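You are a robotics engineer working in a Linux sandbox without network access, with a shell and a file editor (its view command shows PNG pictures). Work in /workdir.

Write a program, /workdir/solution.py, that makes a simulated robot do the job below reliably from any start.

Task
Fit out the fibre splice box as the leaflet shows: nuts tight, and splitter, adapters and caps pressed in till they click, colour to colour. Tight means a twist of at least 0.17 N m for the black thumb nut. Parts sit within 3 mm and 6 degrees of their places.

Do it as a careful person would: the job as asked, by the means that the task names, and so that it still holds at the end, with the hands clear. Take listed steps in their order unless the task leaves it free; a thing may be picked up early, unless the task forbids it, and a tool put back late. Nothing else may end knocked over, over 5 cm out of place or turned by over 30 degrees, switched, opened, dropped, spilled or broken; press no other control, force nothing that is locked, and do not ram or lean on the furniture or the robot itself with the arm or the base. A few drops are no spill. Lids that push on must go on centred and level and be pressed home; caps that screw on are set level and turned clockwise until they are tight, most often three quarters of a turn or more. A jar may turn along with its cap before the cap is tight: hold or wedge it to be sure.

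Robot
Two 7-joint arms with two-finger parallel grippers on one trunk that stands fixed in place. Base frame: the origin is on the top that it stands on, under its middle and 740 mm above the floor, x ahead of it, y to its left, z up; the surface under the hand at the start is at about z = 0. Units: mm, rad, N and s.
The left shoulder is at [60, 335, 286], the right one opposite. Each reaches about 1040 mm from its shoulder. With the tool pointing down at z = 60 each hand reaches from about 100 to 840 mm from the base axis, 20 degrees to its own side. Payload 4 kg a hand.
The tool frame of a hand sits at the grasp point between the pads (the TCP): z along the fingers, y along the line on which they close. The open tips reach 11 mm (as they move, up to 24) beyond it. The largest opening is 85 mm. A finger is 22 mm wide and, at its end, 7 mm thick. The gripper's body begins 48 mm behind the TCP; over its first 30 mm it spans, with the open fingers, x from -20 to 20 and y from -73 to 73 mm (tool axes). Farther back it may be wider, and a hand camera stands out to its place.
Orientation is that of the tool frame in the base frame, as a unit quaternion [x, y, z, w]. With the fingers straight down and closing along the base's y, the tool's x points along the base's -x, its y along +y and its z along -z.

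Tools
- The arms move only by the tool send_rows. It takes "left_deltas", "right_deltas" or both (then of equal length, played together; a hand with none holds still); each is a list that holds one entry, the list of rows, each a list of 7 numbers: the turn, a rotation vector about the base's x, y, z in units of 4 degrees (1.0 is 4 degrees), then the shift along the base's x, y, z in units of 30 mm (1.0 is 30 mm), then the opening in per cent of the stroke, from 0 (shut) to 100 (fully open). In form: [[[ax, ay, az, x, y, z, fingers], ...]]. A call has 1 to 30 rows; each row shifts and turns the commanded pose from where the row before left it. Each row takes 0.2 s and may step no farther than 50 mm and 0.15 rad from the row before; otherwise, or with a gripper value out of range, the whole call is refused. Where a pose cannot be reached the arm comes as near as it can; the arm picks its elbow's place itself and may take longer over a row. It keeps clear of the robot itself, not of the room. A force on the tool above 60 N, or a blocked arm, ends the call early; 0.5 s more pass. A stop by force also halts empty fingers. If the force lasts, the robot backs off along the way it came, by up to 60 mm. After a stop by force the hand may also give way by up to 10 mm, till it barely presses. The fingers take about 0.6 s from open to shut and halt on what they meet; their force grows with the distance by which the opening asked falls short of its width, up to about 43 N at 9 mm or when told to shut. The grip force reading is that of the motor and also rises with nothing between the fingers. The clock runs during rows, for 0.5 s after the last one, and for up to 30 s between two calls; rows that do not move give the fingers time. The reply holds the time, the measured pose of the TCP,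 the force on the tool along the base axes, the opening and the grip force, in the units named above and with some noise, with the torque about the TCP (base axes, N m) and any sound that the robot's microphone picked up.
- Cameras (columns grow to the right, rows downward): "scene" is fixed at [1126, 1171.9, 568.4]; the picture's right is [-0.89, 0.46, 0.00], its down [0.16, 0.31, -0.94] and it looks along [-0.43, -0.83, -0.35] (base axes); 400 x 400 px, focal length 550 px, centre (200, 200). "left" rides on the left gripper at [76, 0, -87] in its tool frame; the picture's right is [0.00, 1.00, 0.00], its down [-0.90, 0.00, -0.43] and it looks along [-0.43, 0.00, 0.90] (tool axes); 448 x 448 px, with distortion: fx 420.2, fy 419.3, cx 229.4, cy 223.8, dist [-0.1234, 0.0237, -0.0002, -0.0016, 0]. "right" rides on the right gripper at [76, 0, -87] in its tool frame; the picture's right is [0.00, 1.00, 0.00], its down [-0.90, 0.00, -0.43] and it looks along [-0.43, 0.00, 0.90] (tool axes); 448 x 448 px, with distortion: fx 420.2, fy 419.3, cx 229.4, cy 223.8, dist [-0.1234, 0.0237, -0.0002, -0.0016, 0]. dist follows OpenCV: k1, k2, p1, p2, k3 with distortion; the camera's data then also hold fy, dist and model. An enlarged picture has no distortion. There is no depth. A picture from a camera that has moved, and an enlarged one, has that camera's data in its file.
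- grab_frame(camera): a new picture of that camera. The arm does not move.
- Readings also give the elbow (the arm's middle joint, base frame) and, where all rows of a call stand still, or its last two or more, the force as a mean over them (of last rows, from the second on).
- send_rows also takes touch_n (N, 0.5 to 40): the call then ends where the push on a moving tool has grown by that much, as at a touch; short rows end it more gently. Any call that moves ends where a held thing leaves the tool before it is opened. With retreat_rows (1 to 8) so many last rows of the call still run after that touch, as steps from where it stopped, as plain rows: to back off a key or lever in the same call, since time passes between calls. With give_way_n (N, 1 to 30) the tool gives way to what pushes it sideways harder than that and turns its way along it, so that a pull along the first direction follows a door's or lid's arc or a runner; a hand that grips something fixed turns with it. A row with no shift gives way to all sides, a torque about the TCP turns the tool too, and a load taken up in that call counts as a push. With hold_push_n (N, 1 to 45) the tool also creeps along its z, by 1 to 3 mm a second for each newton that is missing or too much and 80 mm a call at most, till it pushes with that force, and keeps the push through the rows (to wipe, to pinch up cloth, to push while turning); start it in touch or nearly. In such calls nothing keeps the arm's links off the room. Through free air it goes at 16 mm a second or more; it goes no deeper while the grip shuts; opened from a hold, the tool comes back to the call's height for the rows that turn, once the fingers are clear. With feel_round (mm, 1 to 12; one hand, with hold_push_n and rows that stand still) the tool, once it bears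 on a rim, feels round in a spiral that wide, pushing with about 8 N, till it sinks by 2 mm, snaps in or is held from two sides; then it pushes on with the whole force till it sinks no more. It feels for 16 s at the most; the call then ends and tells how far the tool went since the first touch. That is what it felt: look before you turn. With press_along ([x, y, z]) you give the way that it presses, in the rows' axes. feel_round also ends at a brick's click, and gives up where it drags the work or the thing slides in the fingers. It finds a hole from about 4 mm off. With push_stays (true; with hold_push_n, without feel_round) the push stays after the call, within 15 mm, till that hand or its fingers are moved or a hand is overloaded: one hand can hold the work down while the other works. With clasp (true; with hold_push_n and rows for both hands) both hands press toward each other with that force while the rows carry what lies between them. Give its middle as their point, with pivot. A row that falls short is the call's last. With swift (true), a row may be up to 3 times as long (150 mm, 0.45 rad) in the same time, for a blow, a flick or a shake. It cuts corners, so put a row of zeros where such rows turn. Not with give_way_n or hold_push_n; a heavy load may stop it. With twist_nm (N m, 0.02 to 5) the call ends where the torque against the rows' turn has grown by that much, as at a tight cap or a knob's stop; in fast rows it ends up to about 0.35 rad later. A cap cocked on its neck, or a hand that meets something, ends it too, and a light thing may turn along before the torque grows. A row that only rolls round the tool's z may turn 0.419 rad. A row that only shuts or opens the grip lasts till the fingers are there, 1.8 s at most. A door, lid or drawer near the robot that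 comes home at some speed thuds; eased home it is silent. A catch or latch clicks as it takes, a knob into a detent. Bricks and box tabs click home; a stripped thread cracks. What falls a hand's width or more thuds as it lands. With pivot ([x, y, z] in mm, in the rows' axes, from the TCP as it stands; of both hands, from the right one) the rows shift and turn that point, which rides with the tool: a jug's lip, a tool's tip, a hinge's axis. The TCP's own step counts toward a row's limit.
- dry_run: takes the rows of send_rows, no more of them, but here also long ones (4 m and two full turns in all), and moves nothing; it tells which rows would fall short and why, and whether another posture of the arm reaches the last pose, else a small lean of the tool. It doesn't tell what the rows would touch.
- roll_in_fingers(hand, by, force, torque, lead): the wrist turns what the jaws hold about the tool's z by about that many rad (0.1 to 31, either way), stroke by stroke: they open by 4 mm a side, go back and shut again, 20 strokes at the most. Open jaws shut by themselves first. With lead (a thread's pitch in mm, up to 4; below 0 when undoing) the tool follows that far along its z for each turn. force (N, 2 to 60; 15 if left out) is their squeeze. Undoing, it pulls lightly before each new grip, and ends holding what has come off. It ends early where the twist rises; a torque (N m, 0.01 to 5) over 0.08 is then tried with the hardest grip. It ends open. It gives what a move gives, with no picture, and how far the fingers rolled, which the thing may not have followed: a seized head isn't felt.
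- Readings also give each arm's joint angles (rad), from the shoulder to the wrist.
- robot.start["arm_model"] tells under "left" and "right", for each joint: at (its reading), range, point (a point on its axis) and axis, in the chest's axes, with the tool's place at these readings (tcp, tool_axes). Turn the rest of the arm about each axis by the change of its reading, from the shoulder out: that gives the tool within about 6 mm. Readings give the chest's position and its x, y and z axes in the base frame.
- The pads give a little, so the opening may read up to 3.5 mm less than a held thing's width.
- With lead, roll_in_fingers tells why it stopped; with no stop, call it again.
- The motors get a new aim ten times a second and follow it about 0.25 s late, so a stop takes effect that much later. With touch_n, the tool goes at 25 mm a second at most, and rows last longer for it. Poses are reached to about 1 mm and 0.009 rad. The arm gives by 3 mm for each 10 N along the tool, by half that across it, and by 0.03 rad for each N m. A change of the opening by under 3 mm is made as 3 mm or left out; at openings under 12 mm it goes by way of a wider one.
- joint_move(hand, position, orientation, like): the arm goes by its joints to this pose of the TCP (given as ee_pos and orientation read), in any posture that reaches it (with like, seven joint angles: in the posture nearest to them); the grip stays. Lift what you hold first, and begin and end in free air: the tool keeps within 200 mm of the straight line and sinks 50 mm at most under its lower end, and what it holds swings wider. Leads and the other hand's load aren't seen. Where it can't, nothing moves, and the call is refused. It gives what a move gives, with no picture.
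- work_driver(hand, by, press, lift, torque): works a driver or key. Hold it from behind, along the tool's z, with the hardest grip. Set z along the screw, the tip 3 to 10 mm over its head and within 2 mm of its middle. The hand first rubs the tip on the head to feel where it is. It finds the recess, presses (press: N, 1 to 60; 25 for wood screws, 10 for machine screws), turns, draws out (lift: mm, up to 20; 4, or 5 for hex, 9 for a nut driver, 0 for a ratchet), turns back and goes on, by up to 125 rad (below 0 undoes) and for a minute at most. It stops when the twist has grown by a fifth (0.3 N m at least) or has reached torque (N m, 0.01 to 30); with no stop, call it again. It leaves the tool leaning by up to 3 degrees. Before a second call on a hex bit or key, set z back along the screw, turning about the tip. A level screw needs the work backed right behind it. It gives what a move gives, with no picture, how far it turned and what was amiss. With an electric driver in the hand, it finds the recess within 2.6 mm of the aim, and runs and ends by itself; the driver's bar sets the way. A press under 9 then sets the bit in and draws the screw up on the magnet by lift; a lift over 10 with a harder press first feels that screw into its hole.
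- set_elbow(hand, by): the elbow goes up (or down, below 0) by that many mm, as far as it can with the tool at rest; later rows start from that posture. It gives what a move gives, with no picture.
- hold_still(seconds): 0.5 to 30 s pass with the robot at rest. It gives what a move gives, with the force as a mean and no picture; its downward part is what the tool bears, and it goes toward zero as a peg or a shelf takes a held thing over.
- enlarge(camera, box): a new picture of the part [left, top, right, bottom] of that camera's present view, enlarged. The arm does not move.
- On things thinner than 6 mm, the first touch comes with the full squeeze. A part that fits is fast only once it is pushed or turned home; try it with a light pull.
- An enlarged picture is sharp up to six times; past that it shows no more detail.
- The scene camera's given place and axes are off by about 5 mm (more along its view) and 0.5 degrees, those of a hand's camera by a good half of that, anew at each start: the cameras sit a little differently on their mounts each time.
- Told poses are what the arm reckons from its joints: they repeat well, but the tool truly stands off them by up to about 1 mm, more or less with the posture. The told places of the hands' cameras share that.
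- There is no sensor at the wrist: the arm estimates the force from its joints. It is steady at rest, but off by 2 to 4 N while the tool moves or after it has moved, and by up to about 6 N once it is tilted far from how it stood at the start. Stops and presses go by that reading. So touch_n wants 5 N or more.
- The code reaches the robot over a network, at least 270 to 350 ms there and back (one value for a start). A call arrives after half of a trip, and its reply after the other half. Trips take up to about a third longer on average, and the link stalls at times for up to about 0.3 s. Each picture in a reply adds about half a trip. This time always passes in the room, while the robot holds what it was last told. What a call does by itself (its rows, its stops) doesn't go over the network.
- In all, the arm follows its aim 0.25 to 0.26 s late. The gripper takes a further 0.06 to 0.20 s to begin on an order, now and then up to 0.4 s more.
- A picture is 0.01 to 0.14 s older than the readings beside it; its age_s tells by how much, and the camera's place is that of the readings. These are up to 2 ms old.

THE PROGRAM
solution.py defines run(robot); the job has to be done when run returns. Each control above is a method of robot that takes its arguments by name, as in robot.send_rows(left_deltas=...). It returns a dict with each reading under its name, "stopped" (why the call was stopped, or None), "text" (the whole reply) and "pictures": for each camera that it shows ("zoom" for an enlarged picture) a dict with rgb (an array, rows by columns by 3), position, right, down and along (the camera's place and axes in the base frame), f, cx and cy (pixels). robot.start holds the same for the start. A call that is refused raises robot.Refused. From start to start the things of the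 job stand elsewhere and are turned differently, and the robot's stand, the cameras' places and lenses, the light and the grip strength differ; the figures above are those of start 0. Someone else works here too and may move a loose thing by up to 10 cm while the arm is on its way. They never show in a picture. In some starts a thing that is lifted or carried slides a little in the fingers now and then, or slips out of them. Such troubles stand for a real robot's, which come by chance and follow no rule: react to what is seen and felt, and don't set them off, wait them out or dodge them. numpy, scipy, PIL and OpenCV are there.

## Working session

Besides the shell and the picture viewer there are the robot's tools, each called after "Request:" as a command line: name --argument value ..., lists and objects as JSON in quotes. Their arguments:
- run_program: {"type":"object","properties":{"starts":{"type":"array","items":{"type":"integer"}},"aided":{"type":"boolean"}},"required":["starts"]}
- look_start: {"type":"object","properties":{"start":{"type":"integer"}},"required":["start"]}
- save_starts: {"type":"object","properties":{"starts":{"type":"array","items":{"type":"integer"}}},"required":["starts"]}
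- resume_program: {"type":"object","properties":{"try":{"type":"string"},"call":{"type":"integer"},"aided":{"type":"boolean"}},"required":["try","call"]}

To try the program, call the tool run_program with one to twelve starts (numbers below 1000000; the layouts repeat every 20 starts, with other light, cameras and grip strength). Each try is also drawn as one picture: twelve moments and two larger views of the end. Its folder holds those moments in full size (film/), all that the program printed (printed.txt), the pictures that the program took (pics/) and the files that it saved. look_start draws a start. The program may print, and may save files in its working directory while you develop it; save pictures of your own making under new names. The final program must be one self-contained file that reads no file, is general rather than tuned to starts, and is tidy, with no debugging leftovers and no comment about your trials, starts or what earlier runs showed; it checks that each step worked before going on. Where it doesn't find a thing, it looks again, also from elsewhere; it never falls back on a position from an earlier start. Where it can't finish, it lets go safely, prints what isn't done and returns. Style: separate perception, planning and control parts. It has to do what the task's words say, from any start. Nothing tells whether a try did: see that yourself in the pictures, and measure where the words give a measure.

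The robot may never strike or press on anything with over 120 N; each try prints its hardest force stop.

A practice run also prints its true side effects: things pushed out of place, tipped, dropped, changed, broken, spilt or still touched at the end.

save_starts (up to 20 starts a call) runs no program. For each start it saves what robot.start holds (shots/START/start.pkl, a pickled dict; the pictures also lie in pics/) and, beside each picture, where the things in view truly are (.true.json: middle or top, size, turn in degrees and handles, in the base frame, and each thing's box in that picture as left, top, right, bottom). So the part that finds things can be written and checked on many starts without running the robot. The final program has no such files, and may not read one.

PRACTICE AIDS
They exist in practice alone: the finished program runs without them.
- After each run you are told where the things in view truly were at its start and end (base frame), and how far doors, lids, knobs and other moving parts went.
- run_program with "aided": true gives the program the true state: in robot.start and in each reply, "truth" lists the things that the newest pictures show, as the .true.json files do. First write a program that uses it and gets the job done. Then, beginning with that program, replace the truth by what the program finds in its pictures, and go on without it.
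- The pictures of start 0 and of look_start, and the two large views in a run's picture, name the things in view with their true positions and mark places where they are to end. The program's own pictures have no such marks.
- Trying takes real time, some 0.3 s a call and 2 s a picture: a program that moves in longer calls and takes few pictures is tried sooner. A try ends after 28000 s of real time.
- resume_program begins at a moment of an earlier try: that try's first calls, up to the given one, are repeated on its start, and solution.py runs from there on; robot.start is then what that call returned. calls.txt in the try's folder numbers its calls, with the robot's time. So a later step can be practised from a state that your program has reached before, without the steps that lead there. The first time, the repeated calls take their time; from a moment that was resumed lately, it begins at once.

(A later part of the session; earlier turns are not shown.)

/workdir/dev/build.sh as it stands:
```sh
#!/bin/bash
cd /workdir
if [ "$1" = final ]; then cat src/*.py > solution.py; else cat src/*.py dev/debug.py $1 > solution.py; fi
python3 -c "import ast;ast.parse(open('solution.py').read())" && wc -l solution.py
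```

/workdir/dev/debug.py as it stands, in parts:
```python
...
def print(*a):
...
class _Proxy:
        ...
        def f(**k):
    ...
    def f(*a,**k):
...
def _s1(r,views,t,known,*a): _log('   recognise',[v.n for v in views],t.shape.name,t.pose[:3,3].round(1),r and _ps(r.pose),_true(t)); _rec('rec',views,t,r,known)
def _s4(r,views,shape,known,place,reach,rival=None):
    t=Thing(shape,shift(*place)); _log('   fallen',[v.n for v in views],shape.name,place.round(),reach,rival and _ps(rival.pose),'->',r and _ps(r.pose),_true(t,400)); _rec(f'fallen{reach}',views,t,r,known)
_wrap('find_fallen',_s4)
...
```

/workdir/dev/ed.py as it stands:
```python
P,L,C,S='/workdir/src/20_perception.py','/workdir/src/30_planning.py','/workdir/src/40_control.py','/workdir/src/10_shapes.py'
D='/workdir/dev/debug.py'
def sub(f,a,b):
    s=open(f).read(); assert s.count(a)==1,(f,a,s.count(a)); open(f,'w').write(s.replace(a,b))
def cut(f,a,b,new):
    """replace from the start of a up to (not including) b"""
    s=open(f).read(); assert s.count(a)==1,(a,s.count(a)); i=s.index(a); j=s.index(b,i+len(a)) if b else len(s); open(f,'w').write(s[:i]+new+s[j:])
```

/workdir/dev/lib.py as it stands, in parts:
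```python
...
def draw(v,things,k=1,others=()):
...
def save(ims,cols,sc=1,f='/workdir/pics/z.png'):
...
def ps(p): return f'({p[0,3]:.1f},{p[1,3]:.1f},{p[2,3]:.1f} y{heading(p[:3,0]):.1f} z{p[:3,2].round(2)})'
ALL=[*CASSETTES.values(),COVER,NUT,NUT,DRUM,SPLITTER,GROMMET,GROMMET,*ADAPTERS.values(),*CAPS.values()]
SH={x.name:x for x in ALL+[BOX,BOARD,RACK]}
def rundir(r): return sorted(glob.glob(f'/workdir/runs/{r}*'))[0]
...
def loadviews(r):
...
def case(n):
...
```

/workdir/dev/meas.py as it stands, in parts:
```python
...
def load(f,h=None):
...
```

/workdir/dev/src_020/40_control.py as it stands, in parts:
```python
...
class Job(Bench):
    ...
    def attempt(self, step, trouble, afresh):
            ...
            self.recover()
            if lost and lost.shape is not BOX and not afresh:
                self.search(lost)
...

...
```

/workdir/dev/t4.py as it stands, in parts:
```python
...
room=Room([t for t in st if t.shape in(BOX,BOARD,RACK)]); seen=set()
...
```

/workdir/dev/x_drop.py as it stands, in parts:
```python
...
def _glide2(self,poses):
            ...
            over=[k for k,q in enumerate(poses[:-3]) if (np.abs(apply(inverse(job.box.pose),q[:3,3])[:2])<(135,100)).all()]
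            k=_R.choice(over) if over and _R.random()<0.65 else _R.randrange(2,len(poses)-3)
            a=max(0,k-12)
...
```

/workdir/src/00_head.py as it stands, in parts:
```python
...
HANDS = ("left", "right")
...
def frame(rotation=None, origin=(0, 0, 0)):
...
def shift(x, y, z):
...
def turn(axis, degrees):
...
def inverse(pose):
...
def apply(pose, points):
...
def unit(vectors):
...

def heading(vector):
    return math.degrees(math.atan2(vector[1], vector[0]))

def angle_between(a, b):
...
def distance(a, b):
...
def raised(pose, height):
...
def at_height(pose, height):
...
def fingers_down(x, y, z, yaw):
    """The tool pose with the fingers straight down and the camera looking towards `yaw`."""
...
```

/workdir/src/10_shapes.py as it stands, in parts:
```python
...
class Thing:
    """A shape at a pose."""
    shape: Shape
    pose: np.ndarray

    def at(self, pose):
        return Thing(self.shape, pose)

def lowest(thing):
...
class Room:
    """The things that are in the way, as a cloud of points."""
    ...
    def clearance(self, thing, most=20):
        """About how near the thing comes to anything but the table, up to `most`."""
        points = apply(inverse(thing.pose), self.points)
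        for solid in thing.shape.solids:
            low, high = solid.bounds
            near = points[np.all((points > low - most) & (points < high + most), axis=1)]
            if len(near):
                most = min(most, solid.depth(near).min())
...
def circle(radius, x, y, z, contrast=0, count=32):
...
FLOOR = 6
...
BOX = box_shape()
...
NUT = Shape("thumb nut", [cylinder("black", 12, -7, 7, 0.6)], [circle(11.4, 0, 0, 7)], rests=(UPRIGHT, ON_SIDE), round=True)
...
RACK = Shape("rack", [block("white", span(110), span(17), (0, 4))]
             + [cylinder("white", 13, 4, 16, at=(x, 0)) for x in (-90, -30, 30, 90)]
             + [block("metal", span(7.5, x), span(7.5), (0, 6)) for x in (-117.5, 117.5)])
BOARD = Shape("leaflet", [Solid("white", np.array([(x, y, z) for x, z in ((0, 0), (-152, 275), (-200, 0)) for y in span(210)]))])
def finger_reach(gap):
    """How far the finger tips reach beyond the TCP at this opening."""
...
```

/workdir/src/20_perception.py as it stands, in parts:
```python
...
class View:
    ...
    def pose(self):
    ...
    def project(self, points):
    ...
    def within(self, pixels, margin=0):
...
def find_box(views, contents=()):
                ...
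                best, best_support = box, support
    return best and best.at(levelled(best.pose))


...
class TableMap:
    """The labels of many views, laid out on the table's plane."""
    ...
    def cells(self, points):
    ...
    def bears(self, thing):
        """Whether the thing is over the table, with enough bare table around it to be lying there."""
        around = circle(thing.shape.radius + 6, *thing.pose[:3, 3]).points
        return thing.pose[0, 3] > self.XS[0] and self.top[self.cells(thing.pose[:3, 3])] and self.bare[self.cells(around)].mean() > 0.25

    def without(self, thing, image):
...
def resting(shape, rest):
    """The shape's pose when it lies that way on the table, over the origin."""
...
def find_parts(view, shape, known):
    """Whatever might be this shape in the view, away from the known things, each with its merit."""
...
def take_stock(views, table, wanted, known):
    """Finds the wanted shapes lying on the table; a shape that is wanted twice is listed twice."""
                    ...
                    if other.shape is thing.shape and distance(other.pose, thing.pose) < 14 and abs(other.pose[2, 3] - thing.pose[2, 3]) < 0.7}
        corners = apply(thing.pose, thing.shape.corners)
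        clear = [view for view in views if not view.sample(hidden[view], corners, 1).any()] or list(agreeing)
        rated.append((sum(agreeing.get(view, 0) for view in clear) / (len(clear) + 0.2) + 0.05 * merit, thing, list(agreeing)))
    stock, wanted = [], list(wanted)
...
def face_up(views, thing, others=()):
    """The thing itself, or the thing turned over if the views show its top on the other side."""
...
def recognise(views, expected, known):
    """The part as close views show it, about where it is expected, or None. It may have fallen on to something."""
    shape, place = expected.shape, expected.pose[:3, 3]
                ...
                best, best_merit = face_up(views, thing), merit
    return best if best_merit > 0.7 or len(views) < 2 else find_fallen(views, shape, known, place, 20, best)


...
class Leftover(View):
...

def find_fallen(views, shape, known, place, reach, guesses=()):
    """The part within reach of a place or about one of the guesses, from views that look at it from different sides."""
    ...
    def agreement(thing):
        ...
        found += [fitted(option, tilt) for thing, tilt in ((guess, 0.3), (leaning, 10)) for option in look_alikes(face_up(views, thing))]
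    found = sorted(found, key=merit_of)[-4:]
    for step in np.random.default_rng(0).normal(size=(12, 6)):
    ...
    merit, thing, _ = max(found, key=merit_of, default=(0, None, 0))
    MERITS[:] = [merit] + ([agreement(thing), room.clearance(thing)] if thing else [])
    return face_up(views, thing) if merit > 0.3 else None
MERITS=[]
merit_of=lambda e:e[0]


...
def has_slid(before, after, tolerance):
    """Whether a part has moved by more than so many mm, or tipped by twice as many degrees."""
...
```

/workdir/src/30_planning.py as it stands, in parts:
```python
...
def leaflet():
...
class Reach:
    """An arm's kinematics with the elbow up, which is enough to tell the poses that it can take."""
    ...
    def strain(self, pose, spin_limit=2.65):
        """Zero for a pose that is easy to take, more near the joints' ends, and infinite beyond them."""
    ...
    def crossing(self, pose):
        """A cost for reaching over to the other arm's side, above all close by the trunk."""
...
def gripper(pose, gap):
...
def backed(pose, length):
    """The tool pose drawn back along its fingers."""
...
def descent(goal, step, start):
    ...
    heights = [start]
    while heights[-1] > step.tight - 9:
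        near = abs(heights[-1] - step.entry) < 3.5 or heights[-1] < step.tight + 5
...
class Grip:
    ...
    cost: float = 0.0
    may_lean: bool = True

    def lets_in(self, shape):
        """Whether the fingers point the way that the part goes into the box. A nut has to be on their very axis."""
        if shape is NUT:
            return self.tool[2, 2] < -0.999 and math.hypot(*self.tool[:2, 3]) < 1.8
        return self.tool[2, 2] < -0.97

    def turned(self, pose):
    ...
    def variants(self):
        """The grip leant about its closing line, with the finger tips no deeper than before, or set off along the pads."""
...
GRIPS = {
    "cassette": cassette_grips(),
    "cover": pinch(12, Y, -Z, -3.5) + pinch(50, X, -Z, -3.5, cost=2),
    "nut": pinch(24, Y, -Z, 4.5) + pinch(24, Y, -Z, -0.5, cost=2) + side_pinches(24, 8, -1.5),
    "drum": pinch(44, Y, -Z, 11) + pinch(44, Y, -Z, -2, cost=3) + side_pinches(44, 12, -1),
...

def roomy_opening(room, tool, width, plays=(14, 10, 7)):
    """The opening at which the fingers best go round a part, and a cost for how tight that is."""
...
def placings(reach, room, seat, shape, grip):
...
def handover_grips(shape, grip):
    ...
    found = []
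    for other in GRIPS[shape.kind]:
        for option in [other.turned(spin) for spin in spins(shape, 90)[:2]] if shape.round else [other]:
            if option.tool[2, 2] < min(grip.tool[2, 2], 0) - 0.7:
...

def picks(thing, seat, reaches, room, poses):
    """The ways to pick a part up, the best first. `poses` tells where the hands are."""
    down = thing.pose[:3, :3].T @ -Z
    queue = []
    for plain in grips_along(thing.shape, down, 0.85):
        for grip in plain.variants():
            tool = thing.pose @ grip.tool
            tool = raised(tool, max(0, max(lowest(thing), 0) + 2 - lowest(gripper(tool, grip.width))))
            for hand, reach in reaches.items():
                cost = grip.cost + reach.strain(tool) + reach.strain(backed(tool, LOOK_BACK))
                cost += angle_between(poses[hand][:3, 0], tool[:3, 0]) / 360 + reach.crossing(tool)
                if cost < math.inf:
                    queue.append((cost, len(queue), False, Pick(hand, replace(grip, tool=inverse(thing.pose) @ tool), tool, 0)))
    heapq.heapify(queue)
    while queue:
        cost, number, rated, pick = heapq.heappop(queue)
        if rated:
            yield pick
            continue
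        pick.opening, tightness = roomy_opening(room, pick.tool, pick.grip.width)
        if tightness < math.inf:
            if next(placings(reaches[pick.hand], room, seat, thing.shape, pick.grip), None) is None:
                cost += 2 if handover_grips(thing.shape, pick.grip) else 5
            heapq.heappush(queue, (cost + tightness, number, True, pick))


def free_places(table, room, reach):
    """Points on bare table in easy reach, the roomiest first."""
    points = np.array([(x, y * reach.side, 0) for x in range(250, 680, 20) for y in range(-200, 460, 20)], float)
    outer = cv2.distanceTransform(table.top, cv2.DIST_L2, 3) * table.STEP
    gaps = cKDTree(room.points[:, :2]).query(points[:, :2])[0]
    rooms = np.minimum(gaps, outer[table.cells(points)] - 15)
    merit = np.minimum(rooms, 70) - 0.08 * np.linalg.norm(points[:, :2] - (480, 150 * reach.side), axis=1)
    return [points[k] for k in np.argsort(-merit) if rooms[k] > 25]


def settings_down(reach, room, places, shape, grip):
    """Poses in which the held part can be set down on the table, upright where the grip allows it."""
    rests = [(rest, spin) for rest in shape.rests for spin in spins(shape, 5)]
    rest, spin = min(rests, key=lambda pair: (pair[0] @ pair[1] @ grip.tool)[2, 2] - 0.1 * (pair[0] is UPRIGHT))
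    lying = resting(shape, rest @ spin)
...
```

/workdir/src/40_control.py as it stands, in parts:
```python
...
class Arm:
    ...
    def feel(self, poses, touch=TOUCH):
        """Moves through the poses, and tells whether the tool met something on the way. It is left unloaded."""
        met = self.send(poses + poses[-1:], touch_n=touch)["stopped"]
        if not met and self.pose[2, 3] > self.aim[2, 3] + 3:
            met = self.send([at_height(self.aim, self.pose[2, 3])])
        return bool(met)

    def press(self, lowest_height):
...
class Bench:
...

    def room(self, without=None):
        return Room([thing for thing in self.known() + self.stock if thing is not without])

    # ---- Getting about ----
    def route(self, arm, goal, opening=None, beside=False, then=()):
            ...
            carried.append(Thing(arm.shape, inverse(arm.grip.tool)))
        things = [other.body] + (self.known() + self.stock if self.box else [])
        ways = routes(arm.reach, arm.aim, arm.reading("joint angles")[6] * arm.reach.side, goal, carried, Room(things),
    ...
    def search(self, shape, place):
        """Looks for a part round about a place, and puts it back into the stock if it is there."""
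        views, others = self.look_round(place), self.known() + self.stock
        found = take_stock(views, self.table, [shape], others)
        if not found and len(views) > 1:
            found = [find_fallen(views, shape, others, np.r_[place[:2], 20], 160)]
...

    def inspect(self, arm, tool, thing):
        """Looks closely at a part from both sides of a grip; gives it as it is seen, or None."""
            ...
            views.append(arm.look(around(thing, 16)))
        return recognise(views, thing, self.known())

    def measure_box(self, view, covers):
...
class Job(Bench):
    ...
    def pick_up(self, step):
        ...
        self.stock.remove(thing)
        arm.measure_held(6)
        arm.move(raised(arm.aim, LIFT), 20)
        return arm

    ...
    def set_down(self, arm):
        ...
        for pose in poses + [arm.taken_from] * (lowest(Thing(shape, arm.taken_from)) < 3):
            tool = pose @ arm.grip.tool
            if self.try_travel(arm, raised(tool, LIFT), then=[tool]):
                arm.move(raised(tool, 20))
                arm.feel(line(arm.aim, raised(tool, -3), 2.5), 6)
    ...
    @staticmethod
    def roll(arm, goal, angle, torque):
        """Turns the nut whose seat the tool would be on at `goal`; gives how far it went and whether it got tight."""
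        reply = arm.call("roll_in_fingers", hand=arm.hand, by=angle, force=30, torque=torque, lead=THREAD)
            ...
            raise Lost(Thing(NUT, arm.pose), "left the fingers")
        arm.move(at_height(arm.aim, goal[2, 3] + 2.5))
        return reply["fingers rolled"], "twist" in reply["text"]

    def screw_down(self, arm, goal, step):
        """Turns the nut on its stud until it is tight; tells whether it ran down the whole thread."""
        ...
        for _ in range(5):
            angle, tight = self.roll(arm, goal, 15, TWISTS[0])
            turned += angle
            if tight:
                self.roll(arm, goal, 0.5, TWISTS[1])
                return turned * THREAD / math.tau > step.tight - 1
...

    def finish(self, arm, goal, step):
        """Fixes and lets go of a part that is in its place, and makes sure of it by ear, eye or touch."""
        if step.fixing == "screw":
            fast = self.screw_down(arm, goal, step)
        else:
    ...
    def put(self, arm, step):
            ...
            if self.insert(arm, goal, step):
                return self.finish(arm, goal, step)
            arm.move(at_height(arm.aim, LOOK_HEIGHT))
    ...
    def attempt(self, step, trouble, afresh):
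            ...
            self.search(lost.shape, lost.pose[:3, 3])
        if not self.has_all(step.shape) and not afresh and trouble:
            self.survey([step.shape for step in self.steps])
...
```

```bash
cat /tmp/bash_jobs.1000/2dcdfe6fb710/stdout; cd /workdir/dev; cat t4.py | head -12; cat > e.py <<'E'
from ed import *
sub(L,'''    may_lean: bool = True

''','''    may_lean: bool = True
    makeshift: bool = False     # whether it will only do for carrying the part to a better place

''')
sub(L,'''        if shape is NUT:
            return self.tool[2, 2] < -0.999 and math.hypot(*self.tool[:2, 3]) < 1.8
        return self.tool[2, 2] < -0.97
''','''        if self.makeshift:
            return False
        if shape is NUT:
            return self.tool[2, 2] < -0.999 and math.hypot(*self.tool[:2, 3]) < 1.8
        return self.tool[2, 2] < -0.97
''')
sub(L,'''def roomy_opening(room, tool, width, plays=(14, 10, 7)):''','''def makeshift_grips(shape, down):
    """Grips on any two opposite sides of a part, even with a corner of the pads, for when it lies awkwardly."""
    part, grips = Room([Thing(shape, np.eye(4))]), []
    for closing in [Z] + [turn("z", degrees)[:3, 0] for degrees in range(0, 180, 15 if shape.round else 90)]:
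        steepest = unit(down - closing * (closing @ down))
        pieces = {round(np.ptp(piece.corners @ closing)): piece.corners for piece in [*shape.solids, shape]}
        for (width, corners), lean in itertools.product(pieces.items(), (0, 15, -15, 30, -30, 45, -45)):
            axes = frame(np.c_[np.cross(closing, steepest), closing, steepest]) @ turn("y", lean)
            slant, corners = angle_between(axes[:3, 2], down), apply(inverse(axes), corners)
            if not 10 < width < 70 or slant > 50:
                continue
            side = corners[corners[:, 1] > corners[:, 1].max() - 0.3]
            middle = np.array([side[:, 0].mean(), corners[:, 1].max() - width / 2, side[:, 2].mean()])
            half = np.ptp(side[:, 0]) / 2
            for aside in np.linspace(-1, 1, 5 + 2 * int(half / 12)) * (half + 8 - min(half, 4)):
                places = middle + np.linspace(0, 1, 15)[:, None, None] * (side - middle)
                top = places[np.abs(places[..., 0] - middle[0] - aside) < 9][:, 2].min()
                for depth in (7, 3.5):
                    tool = axes @ shift(middle[0] + aside, middle[1], top + depth - finger_reach(width))
                    if part.clearance(gripper(tool, width + 2), 1) > 0:
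                        cost = slant / 12 + 3 * abs(aside) / (half + 8) + (depth < 5)
                        grips += [Grip(tool @ turn("z", degrees), width, cost, makeshift=True) for degrees in (0, 180)]
    return grips


def roomy_opening(room, tool, width, plays=(14, 10, 7, 4.5)):''')
cut(L,"def picks(","def free_places",'''def picks(thing, seat, reaches, room, poses):
    """The ways to pick a part up, the best first. `poses` tells where the hands are."""
    down = thing.pose[:3, :3].T @ -Z
    proper = [grip for plain in grips_along(thing.shape, down, 0.85) for grip in plain.variants()]
    yield from ranked_picks(proper, thing, seat, reaches, room, poses)
    yield from ranked_picks(makeshift_grips(thing.shape, down), thing, seat, reaches, room, poses)


def ranked_picks(grips, thing, seat, reaches, room, poses):
    """Puts the grips in order. What takes long to work out is added to a grip's cost only once it is in the lead."""
    queue = []
    for grip in grips:
        tool = thing.pose @ grip.tool
        rise = max(0, max(lowest(thing), 0) + 2 - lowest(gripper(tool, grip.width)))
        tool = raised(tool, rise)
        for hand, reach in reaches.items():
            cost = grip.cost + reach.strain(tool) + reach.strain(backed(tool, LOOK_BACK)) + rise * grip.makeshift
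            cost += angle_between(poses[hand][:3, 0], tool[:3, 0]) / 360 + reach.crossing(tool)
            if cost < math.inf:
                queue.append((cost, len(queue), False, Pick(hand, replace(grip, tool=inverse(thing.pose) @ tool), tool, 0)))
    heapq.heapify(queue)
    while queue:
        cost, number, rated, pick = heapq.heappop(queue)
        if rated:
            yield pick
            continue
        pick.opening, tightness = roomy_opening(room, pick.tool, pick.grip.width)
        if tightness < math.inf:
            if not any(placings(reaches[pick.hand], room, seat, thing.shape, pick.grip)):
                cost += 2 if handover_grips(thing.shape, pick.grip) else 5
            heapq.heappush(queue, (cost + tightness, number, True, pick))


def way_out(room, carried):
    """The sideways step after which the carried things can be lifted without catching under anything."""
    def snag(step):
        way = [shift(*step / 2), *(shift(*step[:2], height) for height in range(3, LIFT, 6))]
        return sum(max(0, -1 - room.clearance(thing.at(move @ thing.pose), 0)) for move in way for thing in carried)

    steps = [length * turn("z", yaw)[:3, 0] for length in (6, 13, 22) for yaw in range(0, 360, 30)]
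    return min([np.zeros(3)] + steps * (snag(np.zeros(3)) > 0), key=lambda step: snag(step) + 0.1 * np.linalg.norm(step))


''')
sub(L,'''    for other in GRIPS[shape.kind]:
        for option''','''    for other in () if grip.makeshift else GRIPS[shape.kind]:
        for option''')
E
python3 e.py; cat > t19.py <<'E'
from lib import *
st=pickle.load(open('/workdir/shots/0/start.pkl','rb')); R={h:Reach(st,h) for h in HANDS}
for n in list(map(int,sys.argv[1:])) or sorted(int(f.split('/')[-1][:-3]) for f in glob.glob('found/*.pk')):
    p=pickle.load(open(f'found/{n}.pk','rb'))
    if p is None: continue
    c=case(n); t=Thing(c['shape'],p); room=Room(c['others']); box=c['others'][0]; step=[s for s in leaflet() if s.shape is t.shape][0]; t0=time.time()
    k=next(picks(t,box.pose@step.seat,R,room,{h:fingers_down(0,0,0,0) for h in HANDS}),None)
    print(n,t.shape.name,apply(inverse(box.pose),p[:3,3]).round(),k and f"{'MAKESHIFT' if k.grip.makeshift else ''} w{k.grip.width} play{k.opening-k.grip.width:.1f} cost{k.grip.cost:.1f} slant{angle_between(k.tool[:3,2],-Z):.0f} out{way_out(room,[t,gripper(k.tool,k.grip.width)]).round()}",f'{time.time()-t0:.0f}s')
E
python3 t19.py | sed 's/  */ /g; s/out\[0. 0. 0.\]//'
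```

```text
5 splitter [ 0.75 0.78 -0.41] [477.2 -48. 30.2] tilt 73 19s
12 adapter [ 0.09 0.19 20. ] None 13s
15 adapter [ 0.03 0.25 20. ] None 16s
25 splitter [ 0.81 0.78 -0.19] [457.8 35.4 13. ] tilt 91 17s | [ 0.8 0.69 -0.94] [457.6 35.6 12.2] tilt 92 32s
32 cover [ 0.62 0.81 -1.51] err [ -6.8 0.7 -12.2] tilt 0/25 9s | [ 0.78 0.86 -1.37] err [-1.4 0.7 -0.8] tilt 26/25 21s
37 drum [0.58 0.55 1.09] err [-1.8 2. 1.9] tilt 90/90 17s
47 cassette [ 0.74 0.76 -0.84] err [-0.2 -0.3 -0.1] tilt 4/4 26s | [ 0.79 0.78 -0.9 ] err [-0.2 -0.4 -0.2] tilt 4/4 37s
63 splitter [0.76 0.88 0.21] [519.8 67.2 19.4] tilt 87 16s | [ 0.74 0.83 -0.68] [518.6 68.3 19.4] tilt 106 28s
75 cassette [ 0.85 0.86 -1.17] err [0.6 0.5 0. ] tilt 2/4 23s | [ 0.87 0.85 -1.35] err [ 0.6 0.3 -0.1] tilt 2/4 37s
80 splitter [0.76 0.78 0.24] [524.6 153.2 20.2] tilt 89 22s | [ 0.72 0.8 -0.04] [524.5 153.3 19.9] tilt 91 30s
81 splitter [ 0.25 0.34 -1. ] None 22s
116 adapter [0] None 1s
128 humb nut [ 0.29 0.14 -0.14] None 16s
130 splitter [ 0.8 0.8 -0.42] [486.9 27.3 17.9] tilt 89 19s | [0.73 0.76 0.37] [487.2 27.3 18.7] tilt 89 34s
from lib import *
# every shape in every rest: plan pick -> handover / set down until it can be placed
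r='019_start28'; V=loadviews(r); sv=[v for n,v in V.items() if n<40][:10]; tm=TableMap(sv)
st=[Thing(SH[n],p) for n,p in pickle.load(open(glob.glob(rundir(r)+'/stock*.pk')[0],'rb'))]; start=pickle.load(open('../shots/8/start.pkl','rb'))
R={h:Reach(start,h) for h in HANDS}; box=[t for t in st if t.shape is BOX][0]; poses={h:fingers_down(460,400*R[h].side,300,90*R[h].side) for h in HANDS}
room=Room([t for t in st if t.shape in(BOX,BOARD,RACK)]); seen=set()
for step in leaflet():
    if step.shape.kind in seen: continue
    seen.add(step.shape.kind); seat=box.pose@step.seat
    for k,rest in enumerate(step.shape.rests):
        out=[]
        for place,yaw in (((520,300),20),((520,300),110),((500,-280),200),((640,-250),290)):
0 orange cassette [-50. 17. 35.] w56 play14.0 cost1.0 slant25  1s
5 splitter [-28. 13. 30.] MAKESHIFT w60 play7.0 cost3.0 slant36  8s
10 grommet [109. -6. 19.] w15 play14.0 cost1.5 slant0  3s
18 cover [-40. 118. 12.] w12 play14.0 cost0.0 slant23  1s
22 orange cassette [-63. -15. 25.] w56 play14.0 cost7.0 slant40  5s
23 thumb nut [96. 33. 13.] w24 play14.0 cost0.0 slant0  36s
24 drum [-40. -49. 39.] w44 play14.0 cost0.0 slant0  2s
25 splitter [74. 14. 12.] w60 play7.0 cost4.5 slant18  3s
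29 green adapter [ 52. -63. 38.] w24.5 play14.0 cost0.0 slant1  3sTraceback (most recent call last):
  File "/workdir/dev/t19.py", line 8, in <module>
    print(n,t.shape.name,apply(inverse(box.pose),p[:3,3]).round(),k and f"{'MAKESHIFT' if k.grip.makeshift else ''} w{k.grip.width} play{k.opening-k.grip.width:.1f} cost{k.grip.cost:.1f} slant{angle_between(k.tool[:3,2],-Z):.0f} out{way_out(room,[t,gripper(k.tool,k.grip.width)]).round()}",f'{time.time()-t0:.0f}s')
                                                                                                                                                                                                                                         ~~~~~~~^^^^^^^^^^^^^^^^^^^^^^^^^^^^^^^^^^^^^^^
  File "/workdir/src/30_planning.py", line 369, in way_out
    return min([np.zeros(3)] + steps * (snag(np.zeros(3)) > 0), key=lambda step: snag(step) + 0.1 * np.linalg.norm(step))
                               ~~~~~~^~~~~~~~~~~~~~~~~~~~~~~~~
TypeError: can't multiply sequence by non-int of type 'numpy.bool'
```

```bash
cd /workdir/dev; cat > e.py <<'E'
from ed import *
sub(L,'''    steps = [length * turn("z", yaw)[:3, 0] for length in (6, 13, 22) for yaw in range(0, 360, 30)]
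    return min([np.zeros(3)] + steps * (snag(np.zeros(3)) > 0), key=lambda step: snag(step) + 0.1 * np.linalg.norm(step))
''','''    steps = [np.zeros(3)]
    if snag(steps[0]):
        steps += [length * turn("z", yaw)[:3, 0] for length in (6, 13, 22) for yaw in range(0, 360, 30)]
    return min(steps, key=lambda step: snag(step) + 0.1 * np.linalg.norm(step))
''')
E
python3 e.py; sed -i 's/if s.shape is t.shape\]\[0\]/if s.shape is t.shape][-1]/' t19.py; python3 t19.py 32 35 37 46 47 54 58 61 62 63 66 75 76 80 82 87 90 91 94 96 102 103 108 112 121 123 130 133 | sed 's/  */ /g; s/out\[0. 0. 0.\]//'
```

```text
32 cover [ 56. 113. 13.] w12 play14.0 cost0.0 slant26 out[-3. -5. 0.] 10s
35 thumb nut [-41. 48. 71.] MAKESHIFT w24 play14.0 cost0.3 slant4  84s
37 drum [99. 17. 29.] w44 play14.0 cost0.0 slant0  4s
46 red cap [-55. -31. 14.] w21 play14.0 cost4.0 slant0  15s
47 green cassette [-93. -6. 28.] w56 play14.0 cost1.0 slant4  2s
54 green cap [-88. 33. 16.] MAKESHIFT w17 play7.0 cost1.3 slant15  23s
58 cover [-52. 118. 13.] w50 play14.0 cost2.0 slant23 out[6. 0. 0.] 13s
61 orange cassette [-148. 41. 22.] w56 play14.0 cost0.0 slant13  1s
62 thumb nut [89. 51. 13.] w24 play14.0 cost2.5 slant20  19s
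63 splitter [107. -41. 19.] w60 play4.5 cost2.0 slant20  4s
66 grommet [ 53. -14. 21.] w15 play7.0 cost3.8 slant13 out[-0. -6. 0.] 18s
75 blue cassette [-69. 16. 28.] w56 play14.0 cost2.0 slant2  14s
76 thumb nut [-20. -29. 12.] w24 play4.5 cost0.0 slant1  7s
80 splitter [143. -37. 20.] w20 play10.0 cost0.0 slant30  2s
82 grommet [-107. -14. 13.] MAKESHIFT w24 play7.0 cost1.3 slant15  12s
87 green adapter [110. -67. 21.] MAKESHIFT w25 play14.0 cost0.4 slant4  76s
90 red cap [57. -9. 18.] w21 play14.0 cost2.0 slant27  14s
91 yellow cap [142. 25. 10.] MAKESHIFT w17 play7.0 cost1.2 slant0  18s
94 thumb nut [94. 53. 13.] w24 play14.0 cost1.2 slant10  32s
96 grommet [-96. -35. 18.] MAKESHIFT w15 play10.0 cost2.3 slant15  15s
102 yellow adapter [-77. -13. 44.] w24.5 play14.0 cost0.0 slant1  3s
103 green cap [104. -70. 16.] MAKESHIFT w21 play14.0 cost2.2 slant1  30s
108 drum [-84. -75. 39.] w44 play14.0 cost0.0 slant0  4s
112 blue adapter [-79. -18. 18.] MAKESHIFT w25 play10.0 cost3.3 slant15  33s
121 blue cassette [-13. 41. 49.] w56 play14.0 cost0.0 slant30  1s
123 cover [-122. 47. 39.] w12 play14.0 cost0.0 slant30  1s
130 splitter [69. -5. 19.] w20 play7.0 cost3.8 slant29  4s
133 thumb nut [143. -47. 11.] MAKESHIFT w14 play7.0 cost1.0 slant0  28s
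```

```bash
cd /workdir/dev; cat > e.py <<'E'
from ed import *
sub(S,'''        points = apply(inverse(thing.pose), self.points)
        for solid''','''        corners = apply(thing.pose, thing.shape.corners)
        points = apply(inverse(thing.pose), between(self.points, corners.min(axis=0) - most, corners.max(axis=0) + most))
        for solid''')
sub(S,'''            near = points[np.all((points > low - most) & (points < high + most), axis=1)]
''','''            near = between(points, low - most, high + most)
''')
sub('/workdir/src/00_head.py','''def heading(vector):''','''def between(points, low, high):
    """The points that lie in the block with these two corners."""
    for axis in (2, 1, 0):
        points = points[(points[:, axis] > low[axis]) & (points[:, axis] < high[axis])]
    return points


def heading(vector):''')
sub(L,'''            if not any(placings(reaches[pick.hand]''','''            if not pick.grip.makeshift and not any(placings(reaches[pick.hand]''')
sub(S,'''    pose: np.ndarray

    def at(self''','''    pose: np.ndarray
    seen_in: tuple = ()     # the views in which it was found, if it does not simply lie on the table

    def at(self''')
sub(P,'''    MERITS[:] = [merit] + ([agreement(thing), room.clearance(thing)] if thing else [])
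    return face_up(views, thing) if merit > 0.3 else None
MERITS=[]
merit_of=lambda e:e[0]
''','''    return face_up(views, thing) if merit > 0.42 else None


def reconsider(views, lying, expected, others, reach):
    """Looks for a part in any pose, if it was not found `lying` on the table or may be leaning on something."""
    views = [*expected.seen_in, *views]
    if len(views) < 2 or (lying and Room(others).clearance(lying) > 3):
        return lying
    fallen = find_fallen(views, expected.shape, others, expected.pose[:3, 3], reach, [lying or expected])
    if fallen is None or (lying and not has_slid(lying, fallen, 3)):
        return lying
    return replace(fallen, seen_in=tuple(views[:3]))
''')
s=open(P).read().replace('key=merit_of','key=itemgetter(0)'); open(P,'w').write(s)
sub('/workdir/src/00_head.py','partial\n','partial\nfrom operator import itemgetter\n')
sub(P,'''about where it is expected, or None. It may have fallen on to something."""''','''lying on the table about where it is expected, or None."""''')
sub(P,'''    return best if best_merit > 0.7 or len(views) < 2 else find_fallen(views, shape, known, place, 20, best)
''','''    return best
''')
sub(P,"def find_fallen(views, shape, known, place, reach, guesses=()):","def find_fallen(views, shape, known, place, reach, guesses):")
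cut(C,"        found = take_stock(views, self.table, [shape], others)\n","    def inspect",'''        lying = next(iter(take_stock(views, self.table, [shape], others)), None)
        found = reconsider(views, lying, Thing(shape, shift(*place[:2], 20)), others, 160)
        if found:
            self.stock.append(found)

''')
sub(C,'''        return recognise(views, thing, self.known())
''','''        lying = None if thing.seen_in else recognise(views, thing, self.known())
        return reconsider(views, lying, thing, self.things(without=thing), 20)
''')
sub(C,'''    def room(self, without=None):
        return Room([thing for thing in self.known() + self.stock if thing is not without])
''','''    def things(self, without=None):
        return [thing for thing in self.known() + self.stock if thing is not without]

    def room(self, without=None):
        return Room(self.things(without))
''')
sub(C,"[other.body] + (self.known() + self.stock if self.box else [])","[other.body] + (self.things() if self.box else [])")
sub(C,"self.look_round(place), self.known() + self.stock","self.look_round(place), self.things()")
sub(C,'''        arm.measure_held(6)
        arm.move(raised(arm.aim, LIFT), 20)
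''','''        if not pick.grip.makeshift:
            arm.measure_held(6)
        aside = way_out(self.room(), [arm.held, arm.body])
        if aside.any():
            arm.move(shift(*aside[:2], 3) @ arm.aim, 5)
        arm.move(raised(arm.aim, LIFT), 20)
''')
sub(C,'''            tool = pose @ arm.grip.tool
            if self.try_travel(arm, raised(tool, LIFT), then=[tool]):''','''            tool = pose @ arm.grip.tool
            tool = raised(tool, max(0, 2 - lowest(gripper(tool, arm.grip.width))))
            if self.try_travel(arm, raised(tool, LIFT), then=[tool]):''')
sub(L,"    while heights[-1] > step.tight - 9:","    while heights[-1] > -9:")
# nut: roll at the deep grip's height
sub(C,'''    def roll(arm, goal, angle, torque):
        """Turns the nut whose seat the tool would be on at `goal`; gives how far it went and whether it got tight."""''','''    def roll(arm, step, angle, torque):
        """Turns the nut between the fingers; gives how far it went and whether it got tight."""''')
sub(C,"        arm.move(at_height(arm.aim, goal[2, 3] + 2.5))\n","        arm.move(at_height(arm.aim, (step.seat @ GRIPS[\"nut\"][0].tool)[2, 3] + 2.5))\n")
sub(C,"    def screw_down(self, arm, goal, step):","    def screw_down(self, arm, step):")
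sub(C,"self.roll(arm, goal, 15,","self.roll(arm, step, 15,")
sub(C,"self.roll(arm, goal, 0.5,","self.roll(arm, step, 0.5,")
sub(C,"    def finish(self, arm, goal, step):","    def finish(self, arm, step):")
sub(C,"self.screw_down(arm, goal, step)","self.screw_down(arm, step)")
sub(C,"                return self.finish(arm, goal, step)","                self.finish(arm, step)\n                return")
sub(C,"                    self.finish(arm, goal, step)","                    self.finish(arm, step)")
sub(D,"def _s4(r,views,shape,known,place,reach,rival=None):\n","def _s4(r,views,shape,known,place,reach,g):\n    rival=g[0]\n")
E
python3 e.py; cat > t20.py <<'E'
# is there a pick for parts lying against walls and in corners?
import os; os.environ['OMP_NUM_THREADS']=os.environ['OPENBLAS_NUM_THREADS']='1'
from lib import *
from multiprocessing import Pool
st=pickle.load(open('/workdir/shots/0/start.pkl','rb')); R={h:Reach(st,h) for h in HANDS}
box=Thing(BOX,shift(490,-20,0)@turn('z',90)); steps=leaflet()
def one(seed):
    rng=np.random.default_rng(seed); k=rng.integers(4,18); step=steps[k]; sh=step.shape
    room=Room([box]+[Thing(s.shape,box.pose@s.seat) for s in steps[:k]]); ri=rng.integers(len(sh.rests))
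    for _ in range(500):
        t=Thing(sh,box.pose@shift(rng.uniform(-120,120),rng.uniform(-85,85),FLOOR+0.6)@turn('z',rng.uniform(0,360))@resting(sh,sh.rests[ri]))
        if room.clearance(t)>0.3 and room.clearance(t.at(raised(t.pose,12)))>0: break
    else: return None
    d=turn('z',rng.uniform(0,360))[:3,0]
    for _ in range(rng.integers(0,60)):   # slide till it meets something, then a little along it
        for a in (0,45,-45):
            u=t.at(shift(*(turn('z',a)[:3,:3]@d))@t.pose)
            if room.clearance(u)>0.2: t=u; break
    t0=time.time(); p=next(picks(t,box.pose@step.seat,R,room,{h:fingers_down(0,0,0,0) for h in HANDS}),None)
    return sh.kind,ri,apply(inverse(box.pose),t.pose[:3,3]).round()[:2].tolist(),p and (p.grip.makeshift,p.opening-p.grip.width),time.time()-t0
with Pool(2) as p: Rz=[r for r in p.map(one,range(80),1) if r]
from collections import Counter
print(Counter(r[3] for r in Rz),np.mean([r[4] for r in Rz]),max(r[4] for r in Rz))
for r in Rz:
    if not r[3]: print(r[:3])
E
time python3 t20.py
```

```text
Counter({(False, 14): 38, (True, 14): 13, None: 5, (True, 7): 5, (False, 7): 5, (False, 10): 5, (True, 10): 5, (False, 4.5): 4}) 1.7766551822423935 13.401879787445068
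('cap', np.int64(0), [-85.0, -33.0])
('cap', np.int64(0), [49.0, 10.0])
('cap', np.int64(0), [-22.0, -34.0])
('grommet', np.int64(2), [-31.0, 9.0])
('cap', np.int64(1), [-27.0, -9.0])
real	1m19.331s
user	1m45.553s
sys	0m0.331s
```

```bash
cd /workdir/dev; grep -h "   stock \[[0-9]*, [0-9]*, [0-9]*, [0-9]*, [0-9]*, [0-9]*, [0-9]*" ../runs/02[134]*/log.txt | sed 's/ \[(.*//' | awk '{print $NF}' | sort | uniq -c; cat > t21.py <<'E'
from lib import *
r='024_start111'; V=loadviews(r); sv=[V[n] for n in [7, 10, 13, 16, 19, 24, 27, 30, 33, 36]]; tm=TableMap(sv)
st=[Thing(SH[n],p) for n,p in pickle.load(open(sorted(glob.glob(rundir(r)+'/stock??.pk'))[0],'rb'))]; known=[t for t in st if t.shape in (BOX,BOARD,RACK)]
t=Thing(NUT,shift(706,184,7)); print(tm.bears(t),[(k.shape.name,ps(k.pose)) for k in known])
ims=[]
for v in sv:
    print(v.n,v.project(t.pose[:3,3]).round(),[(round(m,2),ps(x.pose)) for m,x in find_parts(v,NUT,known) if distance(x.pose,t.pose)<30])
    if v.within(v.project(t.pose[:3,3])): ims.append(draw(v,[t]+known[1:]))
save(ims,4,0.8)
E
python3 t21.py
```

```text
      2 10
      4 11
      2 12
      2 13
      3 16
      2 17
     34 18
      4 2
      2 4
      3 5
      1 6
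      1 7
      4 8
      1 9
True [('box', '(489.9,-69.8,0.0 y89.8 z[0. 0. 1.])'), ('leaflet', '(276.0,26.0,0.0 y-6.5 z[0. 0. 1.])'), ('rack', '(509.1,129.7,-0.1 y-0.1 z[-0. -0.  1.])')]
7 [ 104. -336.] []
10 [-74. 250.] []
13 [130. 248.] [(0.75, '(706.7,184.8,7.0 y9.5 z[-0. -0.  1.])'), (0.46, '(707.7,180.5,12.0 y38.0 z[ 0.62 -0.79  0.  ])')]
16 [110.  -7.] [(0.27, '(702.3,189.3,7.0 y-8.1 z[-0.  0.  1.])'), (0.4, '(704.8,190.7,12.0 y155.3 z[ 0.42  0.91 -0.  ])')]
19 [ 220. -287.] []
24 [-179. -346.] []
27 [ 679. -152.] []
30 [ 371. -152.] []
33 [ 433. -840.] []
36 [-380. -824.] []
```

View /workdir/pics/z.png

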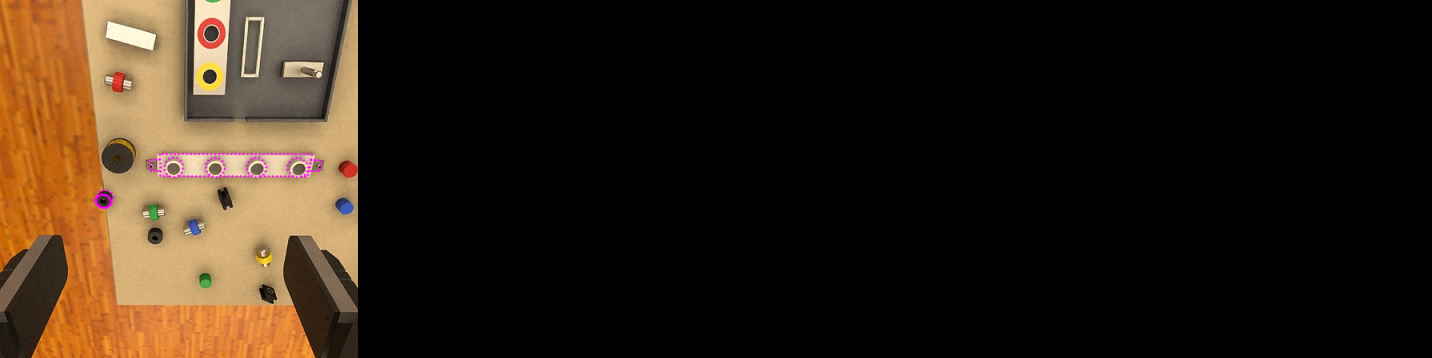

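```bash
cd /workdir/dev; python3 - <<'E'
import re,glob,numpy as np
# force rise along z at the end of un-stopped pick descents, and whether the take then worked
R=[]
for f in glob.glob('/workdir/runs/02[134]*/log.txt'):
    L=open(f).read().split('\n'); C=[]
    for i,l in enumerate(L):
        m=re.match(r"(\d+) \d+s (.) (\d+) (\{.*\})? ?\[(.*?)\] F \[(.*?)\] gap (\S+)",l)
        if m and 'err' in L[i+1]: C.append((m,l,np.array(L[i+1].split('[')[1].strip('] ').split(),float)))
    for (a,_,_),(b,l,e),(c,l2,_) in zip(C,C[1:],C[2:]):
        if b[4] and 'stopped' not in l and b[3]=='8' and c[3]=='1':
            fa,fb=(np.array(x[6].split(','),float) for x in (a,b)); R.append((fb[2]-fa[2],fb[2],e[2],float(c[7]),f[-16:-8],b[1]))
A=np.array([r[:4] for r in R]); print(len(A),np.percentile(A[:,:3],[1,50,95,99,100],axis=0).round(1))
for r in sorted(R,key=lambda r:-r[0]-2*r[2])[:10]: print(np.round(r[:4],1),r[4:])
E
```

```text
772 [[-2.2 -2.5 -0.8]
 [ 0.5  0.6 -0.1]
 [ 2.3  2.8  0.5]
 [ 3.2  3.7  0.9]
 [ 7.6  8.7  4.5]]
[ 7.6  8.7  4.5 70.3] ('_start79', '109')
[ 2.7  1.1  1.5 60.1] ('_start74', '548')
[ 2.8 -0.5  0.7 13.7] ('_start70', '789')
[ 3.5  0.8  0.3 56. ] ('_start62', '129')
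[ 2.1  1.1  0.9 14.1] ('start107', '661')
[ 2.3  3.2  0.7 14. ] ('_start75', '881')
[ 3.7  3.5  0.  23.9] ('_start78', '277')
[2.5 1.7 0.6 5.3] ('_start85', '165')
[ 3.2  0.7  0.2 21.5] ('_start60', '1027')
[ 3.6  1.4 -0.  23.2] ('_start61', '449')
```

```bash
cd /workdir/dev; cat > e.py <<'E'
from ed import *
sub(C,'''        met = self.send(poses + poses[-1:], touch_n=touch)["stopped"]
        if not met and self.pose[2, 3] > self.aim[2, 3] + 3:
            met = self.send([at_height(self.aim, self.pose[2, 3])])
        return bool(met)
''','''        if self.send(poses + poses[-1:], touch_n=touch)["stopped"]:
            return True
        held_up = self.pose[2, 3] > self.aim[2, 3] + 2
        if held_up:
            self.send([at_height(self.aim, self.pose[2, 3])])
        return held_up
''')
sub(P,'''        around = circle(thing.shape.radius + 6, *thing.pose[:3, 3]).points
        return thing.pose[0, 3] > self.XS[0] and self.top[self.cells(thing.pose[:3, 3])] and self.bare[self.cells(around)].mean() > 0.25
''','''        under, beside = (self.cells(circle(radius, *thing.pose[:3, 3]).points) for radius in (7, thing.shape.radius + 6))
        return thing.pose[0, 3] > self.XS[0] and self.top[under].any() and self.bare[beside].mean() > 0.2
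''')
sub(C,"not afresh and trouble:","not afresh:")
E
python3 e.py; cat > t22.py <<'E'
# first-survey stock on saved runs against what the run itself found
import os; os.environ['OMP_NUM_THREADS']=os.environ['OPENBLAS_NUM_THREADS']='1'
from lib import *
import re,ast
from multiprocessing import Pool
def one(r):
    V=loadviews(r); l=[l for l in open(rundir(r)+'/log.txt') if l.startswith('   stock')][0]; ns=ast.literal_eval(l[9:l.index(']')+1]); sv=[V[n] for n in ns]
    st=[Thing(SH[n],p) for n,p in pickle.load(open(sorted(glob.glob(rundir(r)+'/stock??.pk'))[0],'rb'))]; known=[t for t in st if t.shape in (BOX,BOARD,RACK)]
    new=take_stock(sv,TableMap(sv),ALL,known)
    return r,len(new),[(t.shape.name,ps(t.pose)) for t in new if not any(o.shape is t.shape and distance(o.pose,t.pose)<5 for o in st)]
with Pool(2) as p:
    for x in p.imap(one,[os.path.basename(d) for a in sys.argv[1:] for d in sorted(glob.glob(f'/workdir/runs/{a}*'))]): print(*x)
E
time python3 t22.py 024
```

```text
024_start100 18 []
024_start102 18 []
024_start103 18 []
024_start105 18 []
024_start107 18 []
024_start111 18 [('thumb nut', '(706.7,185.1,6.9 y20.9 z[-0. -0.  1.])')]
024_start114 18 []
024_start116 18 []
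024_start119 18 []
024_start122 18 []
024_start125 18 []
024_start139 18 []
real	3m24.188s
user	6m33.973s
sys	0m2.932s
```

```bash
cd /workdir; sed -i 's/_R.random()<0.65/_R.random()<0.85/' dev/x_drop.py; dev/build.sh dev/x_drop.py; python3 -m pyflakes solution.py 2>/dev/null | head
```

```text
2165 solution.py
```

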